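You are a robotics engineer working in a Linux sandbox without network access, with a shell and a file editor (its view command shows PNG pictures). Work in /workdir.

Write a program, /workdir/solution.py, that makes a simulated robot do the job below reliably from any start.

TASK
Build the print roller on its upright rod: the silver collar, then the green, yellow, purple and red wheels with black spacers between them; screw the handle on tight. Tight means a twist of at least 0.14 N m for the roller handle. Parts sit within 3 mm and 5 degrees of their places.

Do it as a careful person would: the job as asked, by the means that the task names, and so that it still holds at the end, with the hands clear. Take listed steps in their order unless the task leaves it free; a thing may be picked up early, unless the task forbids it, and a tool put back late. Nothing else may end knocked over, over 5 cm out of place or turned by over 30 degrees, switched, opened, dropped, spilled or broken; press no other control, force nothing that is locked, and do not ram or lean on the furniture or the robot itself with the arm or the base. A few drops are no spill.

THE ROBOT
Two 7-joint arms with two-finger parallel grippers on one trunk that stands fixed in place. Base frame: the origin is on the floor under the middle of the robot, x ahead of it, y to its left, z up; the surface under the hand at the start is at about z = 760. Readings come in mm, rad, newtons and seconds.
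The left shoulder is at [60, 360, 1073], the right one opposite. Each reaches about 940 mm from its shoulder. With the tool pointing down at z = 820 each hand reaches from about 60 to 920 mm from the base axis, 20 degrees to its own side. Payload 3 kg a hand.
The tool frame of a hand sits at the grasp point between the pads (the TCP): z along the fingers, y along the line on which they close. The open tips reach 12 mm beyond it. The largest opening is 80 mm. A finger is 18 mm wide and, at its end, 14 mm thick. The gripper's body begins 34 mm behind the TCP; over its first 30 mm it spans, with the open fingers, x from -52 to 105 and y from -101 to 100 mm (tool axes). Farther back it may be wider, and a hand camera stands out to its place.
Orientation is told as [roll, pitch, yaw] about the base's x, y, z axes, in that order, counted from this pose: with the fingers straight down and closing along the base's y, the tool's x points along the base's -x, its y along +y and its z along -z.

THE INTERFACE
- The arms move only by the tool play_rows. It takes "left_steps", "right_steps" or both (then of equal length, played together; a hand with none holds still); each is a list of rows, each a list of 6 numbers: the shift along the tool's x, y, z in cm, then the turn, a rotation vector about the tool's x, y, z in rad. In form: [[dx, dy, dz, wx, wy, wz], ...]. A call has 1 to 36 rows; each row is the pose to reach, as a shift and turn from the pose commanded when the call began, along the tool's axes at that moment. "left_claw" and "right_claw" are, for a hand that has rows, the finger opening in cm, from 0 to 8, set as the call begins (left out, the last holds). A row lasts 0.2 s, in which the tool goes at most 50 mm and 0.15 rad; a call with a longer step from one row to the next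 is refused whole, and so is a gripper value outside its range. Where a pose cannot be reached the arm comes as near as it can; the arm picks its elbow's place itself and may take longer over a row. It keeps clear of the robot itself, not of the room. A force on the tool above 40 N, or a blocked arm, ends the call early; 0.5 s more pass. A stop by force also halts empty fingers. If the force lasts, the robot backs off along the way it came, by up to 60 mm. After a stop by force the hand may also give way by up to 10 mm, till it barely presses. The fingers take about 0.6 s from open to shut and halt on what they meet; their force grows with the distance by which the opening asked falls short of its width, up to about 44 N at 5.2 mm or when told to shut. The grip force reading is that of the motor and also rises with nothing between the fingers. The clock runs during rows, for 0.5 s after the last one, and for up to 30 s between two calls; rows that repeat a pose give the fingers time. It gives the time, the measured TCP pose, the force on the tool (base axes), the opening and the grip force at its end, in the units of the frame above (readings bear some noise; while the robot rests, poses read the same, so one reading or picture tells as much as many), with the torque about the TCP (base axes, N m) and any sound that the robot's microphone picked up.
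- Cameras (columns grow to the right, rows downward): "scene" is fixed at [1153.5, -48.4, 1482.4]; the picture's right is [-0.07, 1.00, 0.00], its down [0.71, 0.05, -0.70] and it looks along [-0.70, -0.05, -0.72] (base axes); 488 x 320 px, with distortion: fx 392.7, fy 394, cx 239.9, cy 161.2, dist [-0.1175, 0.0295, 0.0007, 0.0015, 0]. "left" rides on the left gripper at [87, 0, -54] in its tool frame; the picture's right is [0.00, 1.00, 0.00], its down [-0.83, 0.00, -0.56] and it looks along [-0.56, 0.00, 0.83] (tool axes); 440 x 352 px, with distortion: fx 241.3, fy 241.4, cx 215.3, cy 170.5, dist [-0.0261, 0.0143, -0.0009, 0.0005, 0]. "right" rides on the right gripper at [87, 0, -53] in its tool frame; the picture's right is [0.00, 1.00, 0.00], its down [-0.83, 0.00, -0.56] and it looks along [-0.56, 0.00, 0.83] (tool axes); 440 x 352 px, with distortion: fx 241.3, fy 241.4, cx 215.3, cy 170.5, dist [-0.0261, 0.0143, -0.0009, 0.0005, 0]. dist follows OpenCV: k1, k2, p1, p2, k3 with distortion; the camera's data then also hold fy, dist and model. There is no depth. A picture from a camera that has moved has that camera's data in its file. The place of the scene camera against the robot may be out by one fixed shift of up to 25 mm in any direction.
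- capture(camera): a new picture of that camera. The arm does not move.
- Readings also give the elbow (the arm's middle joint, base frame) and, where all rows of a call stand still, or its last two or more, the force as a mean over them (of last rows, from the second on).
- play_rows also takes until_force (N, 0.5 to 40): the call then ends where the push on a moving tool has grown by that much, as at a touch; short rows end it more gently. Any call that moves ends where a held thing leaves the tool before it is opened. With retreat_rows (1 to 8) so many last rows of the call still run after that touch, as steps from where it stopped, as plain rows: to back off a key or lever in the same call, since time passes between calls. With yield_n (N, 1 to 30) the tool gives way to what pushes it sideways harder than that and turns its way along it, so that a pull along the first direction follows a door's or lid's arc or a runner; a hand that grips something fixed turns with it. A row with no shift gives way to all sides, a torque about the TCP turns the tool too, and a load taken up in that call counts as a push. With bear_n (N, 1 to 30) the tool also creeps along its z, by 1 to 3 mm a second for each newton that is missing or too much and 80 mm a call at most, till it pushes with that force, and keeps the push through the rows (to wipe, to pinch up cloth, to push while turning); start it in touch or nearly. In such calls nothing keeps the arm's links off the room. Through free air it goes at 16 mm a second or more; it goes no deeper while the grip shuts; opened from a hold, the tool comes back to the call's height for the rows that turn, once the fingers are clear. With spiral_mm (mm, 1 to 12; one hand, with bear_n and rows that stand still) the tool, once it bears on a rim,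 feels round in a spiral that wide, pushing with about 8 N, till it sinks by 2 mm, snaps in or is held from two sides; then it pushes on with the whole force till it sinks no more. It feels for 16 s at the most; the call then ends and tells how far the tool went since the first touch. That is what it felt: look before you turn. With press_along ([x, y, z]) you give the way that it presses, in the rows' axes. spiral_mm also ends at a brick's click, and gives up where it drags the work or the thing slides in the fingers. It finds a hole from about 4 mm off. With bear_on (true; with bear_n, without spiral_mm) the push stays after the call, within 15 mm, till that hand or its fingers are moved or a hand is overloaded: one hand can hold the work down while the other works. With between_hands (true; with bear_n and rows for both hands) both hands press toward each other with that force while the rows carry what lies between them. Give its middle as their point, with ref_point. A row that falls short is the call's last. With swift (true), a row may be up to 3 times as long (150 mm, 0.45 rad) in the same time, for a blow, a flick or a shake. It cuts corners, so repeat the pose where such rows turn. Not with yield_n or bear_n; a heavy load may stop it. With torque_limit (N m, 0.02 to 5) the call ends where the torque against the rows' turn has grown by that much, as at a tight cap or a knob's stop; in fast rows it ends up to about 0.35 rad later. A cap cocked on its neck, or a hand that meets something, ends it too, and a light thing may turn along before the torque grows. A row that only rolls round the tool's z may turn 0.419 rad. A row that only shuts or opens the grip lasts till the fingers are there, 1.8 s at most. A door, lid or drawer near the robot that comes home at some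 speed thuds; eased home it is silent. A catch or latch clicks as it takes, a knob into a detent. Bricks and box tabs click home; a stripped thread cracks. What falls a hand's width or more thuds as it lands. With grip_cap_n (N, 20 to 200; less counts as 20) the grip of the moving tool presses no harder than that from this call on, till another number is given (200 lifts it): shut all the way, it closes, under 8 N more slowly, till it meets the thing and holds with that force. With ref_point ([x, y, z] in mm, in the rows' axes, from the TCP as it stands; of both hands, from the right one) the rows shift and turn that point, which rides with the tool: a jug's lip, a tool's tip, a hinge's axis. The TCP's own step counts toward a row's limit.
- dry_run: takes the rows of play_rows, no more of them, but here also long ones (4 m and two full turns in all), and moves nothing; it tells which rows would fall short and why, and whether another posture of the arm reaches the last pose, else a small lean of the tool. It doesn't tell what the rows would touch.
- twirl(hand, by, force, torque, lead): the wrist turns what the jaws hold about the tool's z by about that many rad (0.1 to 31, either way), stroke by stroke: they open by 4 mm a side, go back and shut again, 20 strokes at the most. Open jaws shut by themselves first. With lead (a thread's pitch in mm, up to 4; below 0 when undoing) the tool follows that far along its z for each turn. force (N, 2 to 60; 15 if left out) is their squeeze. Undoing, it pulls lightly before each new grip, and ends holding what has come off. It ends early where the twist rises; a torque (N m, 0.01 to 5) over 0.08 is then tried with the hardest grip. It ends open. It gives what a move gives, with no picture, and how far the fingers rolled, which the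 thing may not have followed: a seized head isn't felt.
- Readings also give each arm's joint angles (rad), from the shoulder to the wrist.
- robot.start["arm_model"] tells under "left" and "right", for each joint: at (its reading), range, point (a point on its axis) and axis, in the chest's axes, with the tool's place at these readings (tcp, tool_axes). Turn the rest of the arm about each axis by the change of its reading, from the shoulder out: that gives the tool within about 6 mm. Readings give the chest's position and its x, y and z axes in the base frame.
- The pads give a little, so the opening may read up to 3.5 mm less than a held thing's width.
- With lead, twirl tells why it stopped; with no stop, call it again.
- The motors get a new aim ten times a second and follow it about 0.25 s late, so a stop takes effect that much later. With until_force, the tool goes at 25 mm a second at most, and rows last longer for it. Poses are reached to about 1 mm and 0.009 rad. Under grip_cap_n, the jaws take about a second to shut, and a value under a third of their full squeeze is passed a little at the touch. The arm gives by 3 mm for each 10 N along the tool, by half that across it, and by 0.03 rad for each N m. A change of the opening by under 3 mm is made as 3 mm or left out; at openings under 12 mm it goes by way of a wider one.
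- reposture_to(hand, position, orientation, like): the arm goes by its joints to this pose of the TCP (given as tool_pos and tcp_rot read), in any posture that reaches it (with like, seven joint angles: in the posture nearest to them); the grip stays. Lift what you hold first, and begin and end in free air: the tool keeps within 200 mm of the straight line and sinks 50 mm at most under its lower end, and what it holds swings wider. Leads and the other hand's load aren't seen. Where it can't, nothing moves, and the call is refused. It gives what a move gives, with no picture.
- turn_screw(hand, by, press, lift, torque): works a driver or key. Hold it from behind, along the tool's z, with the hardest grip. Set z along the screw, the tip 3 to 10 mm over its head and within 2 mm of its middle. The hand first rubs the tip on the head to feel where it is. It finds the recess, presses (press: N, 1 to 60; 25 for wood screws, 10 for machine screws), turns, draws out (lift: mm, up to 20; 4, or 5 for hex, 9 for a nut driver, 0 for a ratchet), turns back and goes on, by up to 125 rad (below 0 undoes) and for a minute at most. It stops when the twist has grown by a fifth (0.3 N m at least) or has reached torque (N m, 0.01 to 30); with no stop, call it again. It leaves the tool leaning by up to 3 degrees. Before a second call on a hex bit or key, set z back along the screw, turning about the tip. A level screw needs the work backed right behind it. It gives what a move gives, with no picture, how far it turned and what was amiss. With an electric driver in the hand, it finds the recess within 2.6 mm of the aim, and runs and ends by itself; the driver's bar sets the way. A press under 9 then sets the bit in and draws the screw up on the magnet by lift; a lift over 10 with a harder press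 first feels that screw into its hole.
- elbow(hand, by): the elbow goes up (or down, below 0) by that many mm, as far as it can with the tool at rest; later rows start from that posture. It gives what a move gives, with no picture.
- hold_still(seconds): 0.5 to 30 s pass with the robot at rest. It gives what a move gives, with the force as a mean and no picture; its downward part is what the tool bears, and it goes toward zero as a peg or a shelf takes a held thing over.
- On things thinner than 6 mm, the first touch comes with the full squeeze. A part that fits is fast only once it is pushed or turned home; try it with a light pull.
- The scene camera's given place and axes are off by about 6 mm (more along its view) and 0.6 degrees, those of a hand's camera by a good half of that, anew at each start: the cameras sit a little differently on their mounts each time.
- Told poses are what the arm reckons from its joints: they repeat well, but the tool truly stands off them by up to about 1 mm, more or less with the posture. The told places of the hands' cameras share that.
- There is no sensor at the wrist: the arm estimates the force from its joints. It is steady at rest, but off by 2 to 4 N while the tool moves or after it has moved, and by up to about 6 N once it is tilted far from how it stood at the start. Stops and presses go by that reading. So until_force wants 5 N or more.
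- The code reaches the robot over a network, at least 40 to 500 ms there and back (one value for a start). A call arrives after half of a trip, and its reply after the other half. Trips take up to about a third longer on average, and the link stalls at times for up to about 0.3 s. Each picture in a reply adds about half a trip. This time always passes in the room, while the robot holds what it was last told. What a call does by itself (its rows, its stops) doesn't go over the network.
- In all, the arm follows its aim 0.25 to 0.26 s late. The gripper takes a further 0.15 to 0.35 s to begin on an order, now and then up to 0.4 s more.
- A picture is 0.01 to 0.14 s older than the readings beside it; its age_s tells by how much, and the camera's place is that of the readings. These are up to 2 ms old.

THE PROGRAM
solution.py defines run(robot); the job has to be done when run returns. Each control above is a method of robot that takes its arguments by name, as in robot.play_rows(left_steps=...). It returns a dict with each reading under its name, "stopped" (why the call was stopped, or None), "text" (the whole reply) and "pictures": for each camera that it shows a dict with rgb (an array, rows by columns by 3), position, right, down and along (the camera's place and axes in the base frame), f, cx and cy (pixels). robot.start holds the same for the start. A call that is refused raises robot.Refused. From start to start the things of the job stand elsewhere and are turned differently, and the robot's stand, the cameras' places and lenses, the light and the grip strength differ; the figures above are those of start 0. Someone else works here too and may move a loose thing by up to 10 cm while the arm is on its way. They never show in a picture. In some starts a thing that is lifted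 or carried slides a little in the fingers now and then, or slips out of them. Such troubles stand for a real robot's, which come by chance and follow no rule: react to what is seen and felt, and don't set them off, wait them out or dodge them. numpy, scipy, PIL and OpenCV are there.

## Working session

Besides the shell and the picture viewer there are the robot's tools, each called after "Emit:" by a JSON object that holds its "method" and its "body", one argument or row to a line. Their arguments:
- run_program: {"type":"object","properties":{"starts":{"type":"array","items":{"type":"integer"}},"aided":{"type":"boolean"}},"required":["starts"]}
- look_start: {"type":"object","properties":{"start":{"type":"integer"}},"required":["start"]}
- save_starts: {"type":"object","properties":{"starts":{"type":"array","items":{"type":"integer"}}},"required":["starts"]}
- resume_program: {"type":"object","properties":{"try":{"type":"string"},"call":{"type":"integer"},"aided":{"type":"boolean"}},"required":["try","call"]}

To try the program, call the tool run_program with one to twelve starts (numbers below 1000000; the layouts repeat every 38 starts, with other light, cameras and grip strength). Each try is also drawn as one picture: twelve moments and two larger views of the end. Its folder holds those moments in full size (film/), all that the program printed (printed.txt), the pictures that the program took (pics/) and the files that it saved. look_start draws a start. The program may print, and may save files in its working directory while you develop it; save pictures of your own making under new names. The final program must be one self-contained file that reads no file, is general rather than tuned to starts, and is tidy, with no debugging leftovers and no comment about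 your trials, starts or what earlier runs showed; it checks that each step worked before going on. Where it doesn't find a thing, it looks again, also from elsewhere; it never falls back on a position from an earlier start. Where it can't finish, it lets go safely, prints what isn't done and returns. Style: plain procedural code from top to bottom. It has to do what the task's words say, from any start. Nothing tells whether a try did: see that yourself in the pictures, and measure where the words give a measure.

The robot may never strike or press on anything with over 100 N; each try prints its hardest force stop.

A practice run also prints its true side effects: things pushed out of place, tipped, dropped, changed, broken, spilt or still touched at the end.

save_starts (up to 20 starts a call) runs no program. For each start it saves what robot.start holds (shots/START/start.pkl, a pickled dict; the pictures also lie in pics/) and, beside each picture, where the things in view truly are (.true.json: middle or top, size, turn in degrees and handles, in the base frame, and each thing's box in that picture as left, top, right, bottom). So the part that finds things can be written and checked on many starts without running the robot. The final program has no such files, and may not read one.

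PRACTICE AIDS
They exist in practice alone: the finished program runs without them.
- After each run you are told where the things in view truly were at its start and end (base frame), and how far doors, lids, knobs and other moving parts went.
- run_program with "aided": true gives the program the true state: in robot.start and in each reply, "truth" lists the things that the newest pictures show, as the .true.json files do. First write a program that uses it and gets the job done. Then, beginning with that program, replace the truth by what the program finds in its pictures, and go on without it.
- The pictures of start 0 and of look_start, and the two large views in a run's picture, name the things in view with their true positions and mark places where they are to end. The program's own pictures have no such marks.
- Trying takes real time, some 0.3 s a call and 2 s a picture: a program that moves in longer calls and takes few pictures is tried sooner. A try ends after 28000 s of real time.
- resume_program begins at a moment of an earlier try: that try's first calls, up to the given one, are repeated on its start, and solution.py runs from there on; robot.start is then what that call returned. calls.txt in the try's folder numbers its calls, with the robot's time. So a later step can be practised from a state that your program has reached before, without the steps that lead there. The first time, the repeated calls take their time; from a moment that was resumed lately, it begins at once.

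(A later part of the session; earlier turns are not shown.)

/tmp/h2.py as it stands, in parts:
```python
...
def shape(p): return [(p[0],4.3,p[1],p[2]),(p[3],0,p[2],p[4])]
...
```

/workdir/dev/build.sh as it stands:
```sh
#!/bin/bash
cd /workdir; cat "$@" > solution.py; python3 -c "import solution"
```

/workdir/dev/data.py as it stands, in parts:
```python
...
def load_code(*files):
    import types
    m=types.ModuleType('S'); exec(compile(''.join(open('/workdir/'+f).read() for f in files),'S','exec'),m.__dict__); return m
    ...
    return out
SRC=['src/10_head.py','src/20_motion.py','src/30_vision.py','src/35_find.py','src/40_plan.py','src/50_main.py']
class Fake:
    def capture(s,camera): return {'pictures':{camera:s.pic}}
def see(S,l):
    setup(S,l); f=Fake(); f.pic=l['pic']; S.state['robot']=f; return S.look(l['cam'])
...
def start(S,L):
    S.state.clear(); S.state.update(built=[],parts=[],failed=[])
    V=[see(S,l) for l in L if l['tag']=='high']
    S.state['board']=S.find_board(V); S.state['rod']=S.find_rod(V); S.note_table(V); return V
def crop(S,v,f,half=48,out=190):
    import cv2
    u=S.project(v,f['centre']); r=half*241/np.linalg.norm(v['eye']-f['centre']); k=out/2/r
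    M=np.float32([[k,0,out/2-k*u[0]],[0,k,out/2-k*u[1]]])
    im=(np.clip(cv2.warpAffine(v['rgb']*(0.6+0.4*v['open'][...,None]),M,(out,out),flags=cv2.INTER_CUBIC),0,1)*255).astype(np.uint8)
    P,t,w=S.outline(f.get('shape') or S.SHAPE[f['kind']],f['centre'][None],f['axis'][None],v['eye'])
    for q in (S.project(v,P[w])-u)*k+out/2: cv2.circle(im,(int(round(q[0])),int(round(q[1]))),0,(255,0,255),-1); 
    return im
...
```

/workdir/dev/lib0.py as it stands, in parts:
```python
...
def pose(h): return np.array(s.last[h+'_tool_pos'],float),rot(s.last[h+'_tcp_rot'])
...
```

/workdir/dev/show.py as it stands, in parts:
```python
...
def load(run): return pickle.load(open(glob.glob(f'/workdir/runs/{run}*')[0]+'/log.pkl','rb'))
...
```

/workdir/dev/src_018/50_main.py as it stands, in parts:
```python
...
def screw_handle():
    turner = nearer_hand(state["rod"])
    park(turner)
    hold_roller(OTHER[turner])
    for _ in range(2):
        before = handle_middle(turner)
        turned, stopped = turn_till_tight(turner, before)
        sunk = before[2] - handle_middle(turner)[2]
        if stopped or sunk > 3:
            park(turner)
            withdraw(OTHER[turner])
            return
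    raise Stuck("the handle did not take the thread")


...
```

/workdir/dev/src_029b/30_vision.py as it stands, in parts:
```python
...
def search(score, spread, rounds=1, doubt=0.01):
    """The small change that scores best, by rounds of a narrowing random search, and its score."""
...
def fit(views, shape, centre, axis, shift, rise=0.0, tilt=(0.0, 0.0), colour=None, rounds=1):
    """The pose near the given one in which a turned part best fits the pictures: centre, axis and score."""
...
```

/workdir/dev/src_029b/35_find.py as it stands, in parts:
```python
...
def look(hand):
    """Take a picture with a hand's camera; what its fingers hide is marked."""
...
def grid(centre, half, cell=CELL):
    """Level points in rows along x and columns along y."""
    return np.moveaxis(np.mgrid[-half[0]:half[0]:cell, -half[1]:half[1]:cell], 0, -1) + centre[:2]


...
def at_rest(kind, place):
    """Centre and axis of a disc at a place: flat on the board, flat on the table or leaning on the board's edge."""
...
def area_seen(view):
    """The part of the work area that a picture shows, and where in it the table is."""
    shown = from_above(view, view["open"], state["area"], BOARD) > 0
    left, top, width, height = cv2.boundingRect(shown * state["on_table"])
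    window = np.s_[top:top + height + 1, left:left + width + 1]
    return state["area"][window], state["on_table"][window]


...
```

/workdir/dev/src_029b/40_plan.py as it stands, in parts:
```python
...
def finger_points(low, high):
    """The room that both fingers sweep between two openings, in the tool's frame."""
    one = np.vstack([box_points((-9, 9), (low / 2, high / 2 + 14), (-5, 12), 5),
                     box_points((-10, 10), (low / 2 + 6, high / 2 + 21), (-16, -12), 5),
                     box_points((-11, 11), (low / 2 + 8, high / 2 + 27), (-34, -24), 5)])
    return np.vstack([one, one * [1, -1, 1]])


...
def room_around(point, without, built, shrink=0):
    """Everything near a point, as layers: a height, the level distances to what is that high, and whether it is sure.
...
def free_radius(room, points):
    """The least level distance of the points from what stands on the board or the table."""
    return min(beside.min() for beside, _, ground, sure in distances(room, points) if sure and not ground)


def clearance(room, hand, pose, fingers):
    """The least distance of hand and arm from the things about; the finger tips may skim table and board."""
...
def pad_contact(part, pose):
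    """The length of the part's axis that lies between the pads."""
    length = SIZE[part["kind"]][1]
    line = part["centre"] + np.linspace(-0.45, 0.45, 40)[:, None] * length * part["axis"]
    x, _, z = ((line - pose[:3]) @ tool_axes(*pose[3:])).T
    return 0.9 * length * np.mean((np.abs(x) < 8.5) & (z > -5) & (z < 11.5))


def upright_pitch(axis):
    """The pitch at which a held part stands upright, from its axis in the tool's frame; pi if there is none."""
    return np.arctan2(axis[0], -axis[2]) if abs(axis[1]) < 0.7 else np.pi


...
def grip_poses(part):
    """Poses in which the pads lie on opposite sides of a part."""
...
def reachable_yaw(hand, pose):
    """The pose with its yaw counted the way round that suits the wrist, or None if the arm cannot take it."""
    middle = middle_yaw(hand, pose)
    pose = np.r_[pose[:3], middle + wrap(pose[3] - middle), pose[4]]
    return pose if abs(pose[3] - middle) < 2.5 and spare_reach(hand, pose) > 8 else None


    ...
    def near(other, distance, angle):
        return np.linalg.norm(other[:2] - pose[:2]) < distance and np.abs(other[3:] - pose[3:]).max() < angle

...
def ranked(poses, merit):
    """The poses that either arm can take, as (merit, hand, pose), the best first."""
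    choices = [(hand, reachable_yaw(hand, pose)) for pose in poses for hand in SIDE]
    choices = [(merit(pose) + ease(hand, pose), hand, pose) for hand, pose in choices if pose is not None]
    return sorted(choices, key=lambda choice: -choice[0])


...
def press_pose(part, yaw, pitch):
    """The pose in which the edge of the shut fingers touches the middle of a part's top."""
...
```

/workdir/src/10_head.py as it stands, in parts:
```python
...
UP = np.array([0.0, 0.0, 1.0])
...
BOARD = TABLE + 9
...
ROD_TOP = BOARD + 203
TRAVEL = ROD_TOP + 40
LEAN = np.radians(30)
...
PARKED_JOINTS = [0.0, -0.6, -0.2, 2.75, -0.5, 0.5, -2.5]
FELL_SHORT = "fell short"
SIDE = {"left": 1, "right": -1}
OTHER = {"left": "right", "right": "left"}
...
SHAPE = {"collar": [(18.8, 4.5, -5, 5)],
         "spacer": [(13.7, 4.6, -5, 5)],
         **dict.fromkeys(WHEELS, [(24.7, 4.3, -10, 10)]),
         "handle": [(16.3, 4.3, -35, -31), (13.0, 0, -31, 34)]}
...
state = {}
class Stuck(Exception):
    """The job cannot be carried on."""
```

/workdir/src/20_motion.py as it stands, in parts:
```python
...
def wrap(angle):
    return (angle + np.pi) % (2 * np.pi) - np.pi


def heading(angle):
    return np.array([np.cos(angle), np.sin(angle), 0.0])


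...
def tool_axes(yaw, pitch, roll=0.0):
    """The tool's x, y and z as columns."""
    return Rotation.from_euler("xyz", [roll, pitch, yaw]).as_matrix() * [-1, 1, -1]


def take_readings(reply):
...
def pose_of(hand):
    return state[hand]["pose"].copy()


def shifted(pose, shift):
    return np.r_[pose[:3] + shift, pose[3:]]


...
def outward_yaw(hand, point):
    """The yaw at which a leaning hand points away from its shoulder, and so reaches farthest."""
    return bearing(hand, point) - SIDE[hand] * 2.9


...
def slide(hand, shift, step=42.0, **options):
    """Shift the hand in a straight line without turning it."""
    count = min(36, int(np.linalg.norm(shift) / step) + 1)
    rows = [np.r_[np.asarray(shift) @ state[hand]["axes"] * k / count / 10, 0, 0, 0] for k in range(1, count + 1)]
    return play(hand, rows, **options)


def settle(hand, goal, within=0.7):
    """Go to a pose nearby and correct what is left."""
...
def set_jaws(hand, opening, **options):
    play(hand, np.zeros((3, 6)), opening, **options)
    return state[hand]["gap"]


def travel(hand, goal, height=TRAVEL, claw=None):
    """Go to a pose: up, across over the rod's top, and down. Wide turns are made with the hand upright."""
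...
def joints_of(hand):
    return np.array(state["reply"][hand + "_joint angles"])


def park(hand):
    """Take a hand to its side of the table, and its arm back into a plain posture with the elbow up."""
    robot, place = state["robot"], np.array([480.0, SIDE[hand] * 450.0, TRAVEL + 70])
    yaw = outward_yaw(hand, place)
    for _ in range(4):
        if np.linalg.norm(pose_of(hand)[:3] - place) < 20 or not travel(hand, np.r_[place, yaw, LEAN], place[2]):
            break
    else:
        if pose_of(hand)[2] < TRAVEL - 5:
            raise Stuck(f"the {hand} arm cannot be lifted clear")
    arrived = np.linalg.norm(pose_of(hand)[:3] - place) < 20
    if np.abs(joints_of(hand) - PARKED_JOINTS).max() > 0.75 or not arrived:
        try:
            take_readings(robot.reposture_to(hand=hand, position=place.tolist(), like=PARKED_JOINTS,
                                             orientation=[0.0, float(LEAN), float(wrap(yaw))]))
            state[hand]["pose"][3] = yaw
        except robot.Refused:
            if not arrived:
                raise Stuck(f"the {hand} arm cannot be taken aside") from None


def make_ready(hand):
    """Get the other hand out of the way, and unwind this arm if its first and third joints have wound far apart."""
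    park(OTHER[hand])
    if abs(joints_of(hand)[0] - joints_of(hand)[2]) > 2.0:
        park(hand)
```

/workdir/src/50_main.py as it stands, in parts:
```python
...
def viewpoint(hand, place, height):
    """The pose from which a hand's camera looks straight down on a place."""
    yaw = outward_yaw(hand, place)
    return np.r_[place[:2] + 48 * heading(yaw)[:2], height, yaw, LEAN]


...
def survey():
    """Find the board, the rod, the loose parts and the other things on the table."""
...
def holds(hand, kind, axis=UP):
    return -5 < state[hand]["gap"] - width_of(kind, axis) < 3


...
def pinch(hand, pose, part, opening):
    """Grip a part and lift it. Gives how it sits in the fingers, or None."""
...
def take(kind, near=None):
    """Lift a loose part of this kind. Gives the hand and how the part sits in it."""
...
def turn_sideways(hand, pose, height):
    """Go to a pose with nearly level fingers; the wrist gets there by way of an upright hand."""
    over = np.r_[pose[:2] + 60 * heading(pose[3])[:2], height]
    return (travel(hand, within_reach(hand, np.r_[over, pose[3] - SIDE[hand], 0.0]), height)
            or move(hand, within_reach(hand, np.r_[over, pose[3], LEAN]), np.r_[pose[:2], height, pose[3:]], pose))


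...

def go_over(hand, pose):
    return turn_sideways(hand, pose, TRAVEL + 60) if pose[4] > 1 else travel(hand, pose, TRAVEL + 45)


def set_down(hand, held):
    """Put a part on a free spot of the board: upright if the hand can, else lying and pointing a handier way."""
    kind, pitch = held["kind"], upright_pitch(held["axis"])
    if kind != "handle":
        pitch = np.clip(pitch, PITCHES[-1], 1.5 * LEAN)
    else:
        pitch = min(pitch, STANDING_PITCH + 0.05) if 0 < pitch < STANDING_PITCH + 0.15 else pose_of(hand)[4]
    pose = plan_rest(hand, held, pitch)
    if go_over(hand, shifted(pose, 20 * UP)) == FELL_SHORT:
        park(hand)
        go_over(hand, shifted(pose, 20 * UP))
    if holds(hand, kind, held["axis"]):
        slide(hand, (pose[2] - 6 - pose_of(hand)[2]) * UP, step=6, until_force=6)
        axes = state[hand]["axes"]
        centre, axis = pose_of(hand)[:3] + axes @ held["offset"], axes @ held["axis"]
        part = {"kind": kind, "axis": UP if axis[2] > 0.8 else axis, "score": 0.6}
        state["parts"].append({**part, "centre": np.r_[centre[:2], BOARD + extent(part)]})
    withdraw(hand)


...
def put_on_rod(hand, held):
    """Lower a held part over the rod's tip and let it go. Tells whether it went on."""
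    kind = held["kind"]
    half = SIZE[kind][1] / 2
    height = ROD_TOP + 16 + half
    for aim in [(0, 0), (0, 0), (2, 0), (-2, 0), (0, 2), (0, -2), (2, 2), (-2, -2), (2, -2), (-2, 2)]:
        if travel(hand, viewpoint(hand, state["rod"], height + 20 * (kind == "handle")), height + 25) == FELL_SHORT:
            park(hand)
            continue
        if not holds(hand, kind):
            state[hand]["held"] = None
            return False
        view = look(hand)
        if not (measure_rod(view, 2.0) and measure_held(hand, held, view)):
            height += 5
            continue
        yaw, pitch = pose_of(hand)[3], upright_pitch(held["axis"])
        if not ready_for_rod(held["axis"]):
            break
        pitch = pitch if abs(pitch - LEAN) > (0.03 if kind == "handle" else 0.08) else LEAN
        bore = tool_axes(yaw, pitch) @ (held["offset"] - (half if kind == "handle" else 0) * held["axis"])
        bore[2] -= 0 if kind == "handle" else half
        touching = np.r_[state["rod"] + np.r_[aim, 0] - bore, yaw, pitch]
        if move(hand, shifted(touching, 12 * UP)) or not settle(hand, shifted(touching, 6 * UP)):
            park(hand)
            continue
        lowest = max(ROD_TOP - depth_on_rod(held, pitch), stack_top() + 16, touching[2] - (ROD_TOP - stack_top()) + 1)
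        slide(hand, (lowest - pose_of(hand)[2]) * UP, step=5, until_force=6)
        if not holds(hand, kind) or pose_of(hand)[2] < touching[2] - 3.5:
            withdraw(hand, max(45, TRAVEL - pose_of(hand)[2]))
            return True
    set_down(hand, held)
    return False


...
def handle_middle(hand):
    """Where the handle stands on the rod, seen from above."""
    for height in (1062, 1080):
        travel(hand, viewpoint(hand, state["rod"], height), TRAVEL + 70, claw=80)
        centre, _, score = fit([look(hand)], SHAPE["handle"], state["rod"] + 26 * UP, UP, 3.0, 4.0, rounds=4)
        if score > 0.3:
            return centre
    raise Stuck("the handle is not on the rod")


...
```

```bash
cd /workdir && python3 - <<'E'
s=open('src/20_motion.py').read()
a=s.index('def park(hand):'); b=s.index('def make_ready(hand):')
s=s[:a]+'''def straighten(hand, pose):
    """Go to a pose by the joints, into a plain posture with the elbow up. Tells whether there was a way."""
    try:
        take_readings(state["robot"].reposture_to(hand=hand, position=pose[:3].tolist(), like=PARKED_JOINTS,
                                                  orientation=[0.0, float(pose[4]), float(wrap(pose[3]))]))
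    except state["robot"].Refused:
        return False
    state[hand]["pose"][3] = pose[3]
    return True


def park(hand):
    """Take a hand to its side of the table and straighten its arm; one with a joint at its end tries lower down."""
    place = np.array([480.0, SIDE[hand] * 450.0, TRAVEL + 70])
    parked = np.r_[place, outward_yaw(hand, place), LEAN]
    for lower in (0, 0, 70, 150):
        goal = shifted(parked, -lower * UP)
        if np.linalg.norm((goal - pose_of(hand))[:3]) > 20:
            travel(hand, goal, max(goal[2], TRAVEL))
        aside = np.linalg.norm((goal - pose_of(hand))[:2]) < 20
        if aside and np.abs(joints_of(hand) - PARKED_JOINTS).max() < 0.75 and not lower:
            return
        if (aside or pose_of(hand)[2] > TRAVEL + 50) and straighten(hand, parked):
            return
    if not aside:
        raise Stuck(f"the {hand} arm cannot be taken aside")


'''+s[b:]
open('src/20_motion.py','w').write(s)
E
cat > dev/exp42.py <<'E'

def run(robot):
    state.clear()
    import pickle
    st=pickle.loads(pickle.load(open('/workdir/runs/030_start42/log.pkl','rb'))[16]['state'])
    state.update(st); state['robot']=robot
    take_readings(robot.start)
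    h='right'
    def show(t,r=None): print(t,r,pose_of(h).round(2).tolist(),joints_of(h).round(2).tolist(),state[h]['gap'])
    for n in ('travel','straighten'):
        def w(*a,g=globals()[n],n=n,**k):
            r=g(*a,**k); show(n,r); return r
        globals()[n]=w
    park(h); show('parked')
    print(put_on_rod(h,state[h]['held']))
E
dev/build.sh src/*.py dev/exp42.py
python3 - <<'E'
import sys; sys.path.insert(0,'/workdir/dev')
from data import *
import cv2
S=load_code(*SRC)
ims=[]
for run,st in(('030',99),('030',101),('030',93)):
    L=pickle.load(open(f'/workdir/runs/{run}_start{st}/log.pkl','rb'))
    for i,l in [(i,l) for i,l in enumerate(L) if l['tag'].startswith('handle_middle')][:2]:
        S.state.clear(); S.state.update(pickle.loads(l['state'])); v=see(S,l)
        c,a,sc=S.fit([v],S.SHAPE['handle'],S.state['rod']+26*S.UP,S.UP,3.0,4.0,rounds=4)
        t=[t['centre'] for t in l['truth'] if t['name']=='roller handle'][0]
        print(st,c.round(1),t,round(sc,2))
        ims.append(crop(S,v,dict(kind='handle',centre=c,axis=a),half=34,out=300))
cv2.imwrite('/workdir/pics/h99.png',np.vstack([np.hstack(ims[0::2]),np.hstack(ims[1::2])])[...,::-1])
E
```

```text
99 [ 6.453e+02 -7.000e-01  9.989e+02] [645.0, -1.0, 1000.0] 0.83
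99 [ 6.4610e+02 -1.0000e+00  1.0009e+03] [645.0, -1.0, 995.0] 0.85
101 [793.6 -49.1 998. ] [795.0, -50.0, 1000.0] 0.88
101 [793.1 -48.1 995.2] [794.0, -49.0, 995.0] 0.88
93 [796.4  99.3 998.4] [796.0, 100.0, 1000.0] 0.85
93 [795.9  99.2 995.7] [796.0, 100.0, 995.0] 0.87
```

Emit:
{"method": "resume_program", "body": {
  "try": "030_start42",
  "call": 65,
  "aided": true
}}

```text
start 42: the program ran to its end; ended at 169 s after 13 calls; force stops 0; side effects: none; picture: runs/032_start42/film.png
truly, at the start (base frame, mm): collar middle [535.0, -195.0, 774.0], turned -90.0 degrees; print wheel middle [645.0, -200.0, 779.0], turned -90.0 degrees; spacer ring middle [556.0, -85.0, 774.0], turned -110.0 degrees; print wheel middle [629.0, 273.0, 779.0], turned -26.0 degrees; spacer ring middle [499.0, -261.0, 774.0], turned -167.0 degrees; print wheel middle [645.0, -110.0, 779.0], turned -90.0 degrees; spacer ring middle [518.0, 127.0, 774.0], turned -115.0 degrees; print wheel middle [641.0, 115.0, 779.0], turned -166.0 degrees; roller handle middle [551.0, -25.0, 784.0], turned 116.0 degrees; roller rod middle [645.0, 0.0, 870.0], turned -90.0 degrees; roller work board middle [575.0, 0.0, 782.0], turned -90.0 degrees; bottle cap middle [770.0, 200.0, 766.0], turned -90.0 degrees; violet paint jar middle [805.0, -17.0, 779.0], turned -98.0 degrees; paint jar lid middle [840.0, 215.0, 765.0], turned -70.0 degrees; grass painting middle [811.0, 0.0, 760.0], its own corners [[737.0, 103.0, 760.0], [740.0, -108.0, 760.0], [888.0, -104.0, 760.0], [887.0, 105.0, 760.0]], 100% lying open; wide flat paintbrush middle [763.0, -120.0, 794.0], turned 65.0 degrees
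truly, at the end (base frame, mm): print wheel middle [645.0, 0.0, 859.0], turned -95.0 degrees; spacer ring middle [556.0, -85.0, 774.0], turned -110.0 degrees; print wheel middle [629.0, 273.0, 779.0], turned -26.0 degrees; spacer ring middle [533.0, -262.0, 774.0], turned -170.0 degrees; print wheel middle [645.0, -110.0, 779.0], turned -90.0 degrees; spacer ring middle [518.0, 127.0, 774.0], turned -115.0 degrees; print wheel middle [641.0, 115.0, 779.0], turned -166.0 degrees; roller handle middle [555.0, -23.0, 784.0], turned 39.0 degrees; roller rod middle [645.0, 0.0, 870.0], turned -90.0 degrees; roller work board middle [575.0, 0.0, 782.0], turned -90.0 degrees; wide flat paintbrush middle [763.0, -120.0, 794.0], turned 65.0 degrees; mixing cup middle [782.0, -86.0, 775.0], turned -90.0 degrees; violet paint jar middle [805.0, -17.0, 779.0], turned -98.0 degrees; grass painting middle [811.0, 0.0, 760.0], its own corners [[737.0, 103.0, 760.0], [740.0, -108.0, 760.0], [888.0, -104.0, 760.0], [887.0, 105.0, 760.0]], 100% lying open; bottle cap middle [770.0, 200.0, 766.0], turned -90.0 degrees; paint jar lid middle [840.0, 215.0, 765.0], turned -70.0 degrees
travel fell short [563.8, -97.2, 1020.8, 3.35, 0.54] [-1.9, -0.39, 2.28, 1.8, -2.87, -0.57, 0.1] 26.4
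travel fell short [563.7, -97.4, 1022.0, 3.35, 0.54] [-1.9, -0.39, 2.28, 1.8, -2.87, -0.57, 0.1] 26.4
travel None [481.8, -449.7, 1011.0, 2.69, 0.52] [-1.49, -0.35, 1.13, 2.35, -2.58, -0.48, -0.3] 26.4
straighten False [481.8, -449.7, 1011.0, 2.69, 0.52] [-1.49, -0.35, 1.13, 2.35, -2.58, -0.48, -0.3] 26.4
travel None [479.7, -450.1, 932.7, 2.69, 0.53] [-1.79, -0.24, 1.45, 2.46, -2.44, -0.23, -0.47] 26.4
straighten False [479.7, -450.1, 932.7, 2.69, 0.53] [-1.79, -0.24, 1.45, 2.46, -2.44, -0.23, -0.47] 26.4
parked None [479.7, -450.1, 932.7, 2.69, 0.53] [-1.79, -0.24, 1.45, 2.46, -2.44, -0.23, -0.47] 26.4
travel fell short [569.1, -124.3, 1019.3, 3.26, 0.54] [-1.87, -0.39, 2.2, 1.83, -2.86, -0.56, 0.13] 26.4
travel fell short [568.1, -124.1, 1021.2, 3.26, 0.54] [-1.87, -0.39, 2.2, 1.83, -2.86, -0.57, 0.13] 26.4
travel fell short [568.4, -124.0, 1022.2, 3.26, 0.54] [-1.87, -0.39, 2.2, 1.83, -2.86, -0.57, 0.13] 26.4
travel stopped in row 7 (right hand): the held thing left the tool; the commanded pose is now the measured one [523.1, -290.1, 1016.7, 2.97, 0.53] [-1.43, -0.4, 1.42, 2.22, -2.57, -0.51, -0.19] 0.0
travel None [480.3, -450.7, 931.8, 2.69, 0.53] [-1.8, -0.24, 1.47, 2.46, -2.45, -0.23, -0.46] 0.0
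straighten True [479.8, -450.3, 1081.9, 2.69, 0.52] [-0.0, -0.59, -0.22, 2.77, -0.52, 0.49, -2.5] 0.0
travel None [600.8, -13.8, 991.6, 3.45, 0.53] [0.43, 0.22, 0.11, 2.17, -0.55, 0.27, -2.42] 0.0
False
```

View /workdir/pics/h99.png

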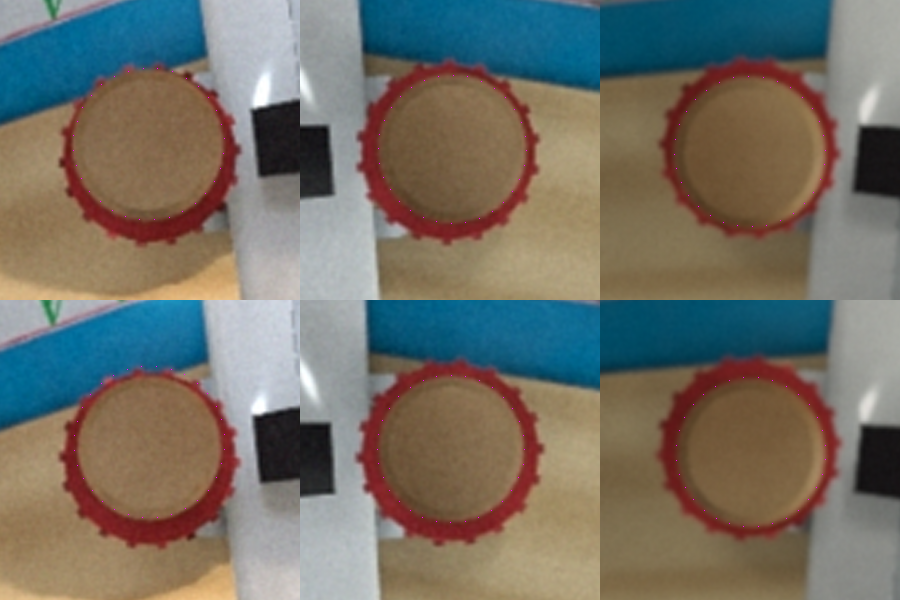

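```bash
cd /workdir && python3 - <<'E'
def sub(f,a,b):
    s=open(f).read(); assert s.count(a)==1,(f,a,s.count(a)); open(f,'w').write(s.replace(a,b))
sub('src/20_motion.py','''def make_ready(hand):
    """Get the other hand out of the way, and unwind this arm if its first and third joints have wound far apart."""
    park(OTHER[hand])
    if abs(joints_of(hand)[0] - joints_of(hand)[2]) > 2.0:
''','''def wound_up(hand):
    """Whether the first and third joints have wound far against each other, which uses up their travel."""
    return abs(joints_of(hand)[0] - joints_of(hand)[2]) > 2.0


def make_ready(hand):
    """Get the other hand out of this one's way, and unwind this one's arm if it needs that."""
    park(OTHER[hand])
    if wound_up(hand):
''')
M='src/50_main.py'
sub(M,'''        make_ready(hand)
        if travel(hand, above, claw=plan["opening"]):
''','''        for _ in range(2):
            make_ready(hand)
            stopped = travel(hand, above, claw=plan["opening"])
            if stopped or not wound_up(hand):
                break
        if stopped:
''')
sub(M,'''def go_over(hand, pose):
    return turn_sideways(hand, pose, TRAVEL + 60) if pose[4] > 1 else travel(hand, pose, TRAVEL + 45)
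''','''def go_over(hand, pose, height):
    above = shifted(pose, 20 * UP)
    return turn_sideways(hand, above, TRAVEL + 60) if pose[4] > 1 else travel(hand, above, height)
''')
sub(M,'''    if go_over(hand, shifted(pose, 20 * UP)) == FELL_SHORT:
        park(hand)
        go_over(hand, shifted(pose, 20 * UP))
''','''    if go_over(hand, pose, TRAVEL + 45) == FELL_SHORT:
        park(hand)
        go_over(hand, pose, pose_of(hand)[2])
''')
sub(M,'''        if travel(hand, viewpoint(hand, state["rod"], height + 20 * (kind == "handle")), height + 25) == FELL_SHORT:
            park(hand)
            continue
        if not holds(hand, kind):
            state[hand]["held"] = None
            return False
''','''        over = viewpoint(hand, state["rod"], height + 20 * (kind == "handle"))
        travel(hand, over, height + 25)
        if not holds(hand, kind):
            state[hand]["held"] = None
            return False
        if np.linalg.norm((over - pose_of(hand))[:3]) > 30:
            break
''')
sub(M,'''6 * UP)):
            park(hand)
            continue
''','''6 * UP)):
            continue
''')
sub(M,'''    set_down(hand, held)
    return False
''','''    set_down(hand, held)
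    park(hand)
    return False
''')
sub(M,'''    """Where the handle stands on the rod, seen from above."""
    for height in (1062, 1080):
        travel(hand, viewpoint(hand, state["rod"], height), TRAVEL + 70, claw=80)
        centre, _, score = fit([look(hand)], SHAPE["handle"], state["rod"] + 26 * UP, UP, 3.0, 4.0, rounds=4)
''','''    """Where the handle stands on the rod, seen from two places above it."""
    for height in (ROD_TOP + 95, ROD_TOP + 110):
        over, views = viewpoint(hand, state["rod"], height), []
        for aside in (-25, 25):
            travel(hand, shifted(over, aside * heading(over[3] + np.pi / 2)), TRAVEL + 70, claw=80)
            views.append(look(hand))
        centre, _, score = fit(views, SHAPE["handle"], state["rod"] + 26 * UP, UP, 3.0, 4.0, rounds=4)
''')
E
cat > dev/exp42.py <<'E'

def run(robot):
    state.clear()
    import pickle,sys
    sys.path.insert(0,'/workdir/dev')
    L=pickle.load(open('/workdir/runs/030_start42/log.pkl','rb'))
    state.update(pickle.loads(L[16]['state'])); state['robot']=robot
    state['area']=grid(state["board"][0] + [50, 0], (240, 540)); state['clutter']=np.zeros((*state['area'].shape[:2],3),np.float32); state['on_table']=np.ones(state['area'].shape[:2],np.uint8)
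    take_readings(robot.start)
    h='right'
    def show(t,r=None): print(t,r,pose_of(h).round(2).tolist(),joints_of(h).round(2).tolist(),state[h]['gap'])
    for n in ('travel','straighten','slide'):
        def w(*a,g=globals()[n],n=n,**k):
            r=g(*a,**k); show(n,str(r)[:60]); return r
        globals()[n]=w
    print(put_on_rod(h,state[h]['held']))
E
dev/build.sh src/*.py dev/exp42.py
```

```text
(no output)
```

Emit:
{"method": "resume_program", "body": {
  "try": "030_start42",
  "call": 65,
  "aided": true
}}

```text
start 42: the program ran to its end; ended at 167 s after 11 calls; force stops 0; side effects: none; picture: runs/033_start42/film.png
truly, at the start (base frame, mm): collar middle [535.0, -195.0, 774.0], turned -90.0 degrees; print wheel middle [645.0, -200.0, 779.0], turned -90.0 degrees; spacer ring middle [556.0, -85.0, 774.0], turned -110.0 degrees; print wheel middle [629.0, 273.0, 779.0], turned -26.0 degrees; spacer ring middle [499.0, -261.0, 774.0], turned -167.0 degrees; print wheel middle [645.0, -110.0, 779.0], turned -90.0 degrees; spacer ring middle [518.0, 127.0, 774.0], turned -115.0 degrees; print wheel middle [641.0, 115.0, 779.0], turned -166.0 degrees; roller handle middle [551.0, -25.0, 784.0], turned 116.0 degrees; roller rod middle [645.0, 0.0, 870.0], turned -90.0 degrees; roller work board middle [575.0, 0.0, 782.0], turned -90.0 degrees; bottle cap middle [770.0, 200.0, 766.0], turned -90.0 degrees; violet paint jar middle [805.0, -17.0, 779.0], turned -98.0 degrees; paint jar lid middle [840.0, 215.0, 765.0], turned -70.0 degrees; grass painting middle [811.0, 0.0, 760.0], its own corners [[737.0, 103.0, 760.0], [740.0, -108.0, 760.0], [888.0, -104.0, 760.0], [887.0, 105.0, 760.0]], 100% lying open; wide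 flat paintbrush middle [763.0, -120.0, 794.0], turned 65.0 degrees
truly, at the end (base frame, mm): print wheel middle [645.0, 0.0, 859.0], turned -95.0 degrees; spacer ring middle [556.0, -85.0, 774.0], turned -110.0 degrees; print wheel middle [629.0, 273.0, 779.0], turned -26.0 degrees; spacer ring middle [538.0, -219.0, 774.0], turned -164.0 degrees; print wheel middle [645.0, -110.0, 779.0], turned -90.0 degrees; spacer ring middle [518.0, 127.0, 774.0], turned -115.0 degrees; print wheel middle [641.0, 115.0, 779.0], turned -166.0 degrees; roller handle middle [555.0, -23.0, 784.0], turned 39.0 degrees; sponge middle [780.0, -560.0, 776.0]
travel fell short [567.5, -87.4, 1020.5, 3.37, 0.54] [-1.92, -0.4, 2.3, 1.77, -2.84, -0.57, 0.07] 26.4
travel fell short [566.9, -87.3, 1021.8, 3.36, 0.54] [-1.92, -0.4, 2.3, 1.77, -2.84, -0.57, 0.07] 26.4
travel fell short [566.9, -87.1, 1022.7, 3.36, 0.54] [-1.92, -0.4, 2.3, 1.77, -2.84, -0.58, 0.07] 26.4
travel fell short [566.6, -86.8, 1023.6, 3.36, 0.54] [-1.92, -0.4, 2.3, 1.77, -2.84, -0.58, 0.07] 26.4
travel stopped in row 6 (right hand): the held thing left the tool; [526.9, -256.1, 1018.1, 3.05, 0.54] [-1.41, -0.34, 1.51, 2.17, -2.7, -0.49, -0.07] 0.0
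travel None [480.0, -449.8, 931.7, 2.69, 0.53] [-1.8, -0.23, 1.46, 2.46, -2.44, -0.23, -0.47] 0.0
straighten True [480.0, -450.3, 1081.5, 2.69, 0.53] [-0.0, -0.59, -0.22, 2.77, -0.53, 0.49, -2.49] 0.0
travel None [547.7, -230.1, 806.3, 3.16, 0.52] [0.02, 0.42, 0.13, 2.28, -2.25, 0.13, -0.81] 0.0
slide None [546.9, -229.8, 851.5, 3.16, 0.52] [0.11, 0.3, 0.01, 2.35, -2.0, 0.05, -1.05] 22.0
travel None [480.2, -448.8, 1082.3, 2.69, 0.53] [0.02, -0.59, -0.24, 2.77, -0.55, 0.49, -2.48] 22.0
False
```

```bash
cd /workdir && cat > dev/expdrag.py <<'E'

def run(robot):
    import re,json
    state.clear()
    state.update(robot=robot, arms=robot.start["arm_model"], chest=robot.start["chest position"], built=[], parts=[], failed=[])
    take_readings(robot.start)
    R=np.random.default_rng(int(abs(sum(robot.start['left_tool_pos']))*10))
    F=open('exp.txt','w')
    def out(*a): print(*a,file=F,flush=True)
    survey()
    middle,turn=state['board']
    best=None
    for hand in SIDE:
        room=room_around(middle+[-118,0],None,[])
        for y in np.arange(-220,221,10):
            spot=np.r_[middle+[-118,y],BOARD+5]
            if SIDE[hand]*(spot[1]-state['rod'][1])>120 and SIDE[hand]*spot[1]>0:
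                f=free_radius(room,spot[None])
                if best is None or f>best[0]: best=(f,hand,spot)
    _,hand,spot=best
    out('spot',best)
    def truth(near):
        T=[t for t in robot.capture(camera=hand)['truth'] if t['name']=='spacer ring']
        t=min(T,key=lambda t:np.linalg.norm(np.array(t['centre'])[:2]-near[:2]))
        return np.array(t['centre']),t['tilt']
    sp=min([p for p in state['parts'] if p['kind']=='spacer'],key=lambda p:np.linalg.norm(p['centre']-spot))
    h,held=take('spacer',sp['centre'])
    if h!=hand:
        hand=h; room=room_around(middle+[-118,0],None,[]); C=[np.r_[middle+[-118,y],BOARD+5] for y in np.arange(-220,221,10)]
        C=[c for c in C if SIDE[hand]*(c[1]-state['rod'][1])>100]; spot=max(C,key=lambda c:free_radius(room,c[None]))
    height=TRAVEL+45
    for k in range(16):
        pitch=float(np.clip(upright_pitch(held['axis']),0,0.7)); yaw=outward_yaw(hand,spot); yaw=yaw+wrap(np.pi+turn-yaw)
        at=spot-[R.uniform(4,10),0,0]
        pose=np.r_[at-tool_axes(yaw,pitch)@held['offset'],yaw,pitch]
        travel(hand,shifted(pose,8*UP),height); height=850
        slide(hand,-12*UP,step=6,until_force=6); set_jaws(hand,50); slide(hand,45*UP)
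        c,tilt=truth(at)
        part={'kind':'spacer','centre':c,'axis':UP*np.cos(np.radians(tilt))-heading(turn)*np.sin(np.radians(tilt)),'score':0.8}
        if tilt<60:
            for _ in range(20):
                cfg=dict(way=int(R.choice([0,0,25,-25,25,-25,180,155,-155,90,-90,65,-65,115,-115])),pitch=int(R.choice([12,12,30])),out=int(R.choice([14,14,60])),side=int(R.choice([-1,1])),force=int(R.choice([8,5])),low=int(R.choice([0,0,8])))
                pose=press_pose(part,turn+np.radians(cfg['way']),np.radians(cfg['pitch']))
                if abs(abs(cfg['way'])-90)<30: cfg['low']=0
                down=np.r_[-np.cos(np.radians(tilt))*heading(turn)[:2],-np.sin(np.radians(tilt))]
                pose=reachable_yaw(hand,shifted(pose,cfg['low']*down))
                if pose is not None: break
            a=np.radians(cfg['out']); L=50 if cfg['out']<30 else 28
            shift=L*(-np.sin(a)*heading(turn)+cfg['side']*np.cos(a)*heading(turn+np.pi/2))
            shift[2]=765-c[2]
            res='none'; n=0
            if not travel(hand,shifted(pose,15*UP),860,claw=0) and settle(hand,shifted(pose,15*UP),1.2):
                st=slide(hand,-24*UP,step=5,until_force=6); res='notouch'
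                if st and 'limit at' in st: res='TOUCHSPIKE'+re.search(r'limit at (\d+)',st).group(1)
                elif st:
                    count=int(np.linalg.norm(shift)/15)+1; res='ok'
                    for n in range(count):
                        st=slide(hand,shift*[1,1,0]/count,step=3,bear_n=cfg['force'],press_along=(-state[hand]['axes'][2]).tolist())
                        if st: res='SPIKE'+(re.search(r'limit at (\d+)',st).group(1) if 'limit at' in st else st[:80]); break
                        if pose_of(hand)[2]<pose[2]+shift[2]-5: res='slipped'; break
            slide(hand,(850-pose_of(hand)[2])*UP,claw=50)
            c2,t2=truth(c+shift)
            out(json.dumps(dict(cfg,tilt=tilt,res=res,n=n,went=(c2-c).round().tolist(),goal=shift.round().tolist(),tilt2=t2)))
            c,tilt=c2,t2
        state['parts']=[p for p in state['parts'] if not(p['kind']=='spacer' and np.linalg.norm(p['centre']-spot)<70)]
        centre,axis=at_rest('spacer',c)
        part={'kind':'spacer','centre':centre,'axis':axis,'score':0.8}; state['parts'].append(part); state['failed']=[]
        held=None
        if tilt<60 or tilt>120:
            room=room_around(centre,part,[]); P=[p for p in grip_poses(part) if pad_contact(part,p)>3.5 and abs(p[4]-LEAN)<0.01]
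            for m,hh,pose in ranked(P,lambda p:-3*abs(wrap(p[3]-np.pi))):
                if hh==hand and clearance(room,hand,pose,finger_points(28,48))>2:
                    if not travel(hand,shifted(pose,25*UP),850,claw=48): held=pinch(hand,pose,part,48)
                    break
        if not held:
            slide(hand,40*UP); out('vision'); h,held=take('spacer',c)
            if h!=hand: out('other hand'); break
            height=TRAVEL
    set_down(hand,held)
E
dev/build.sh src/*.py dev/expdrag.py
```

```text
(no output)
```

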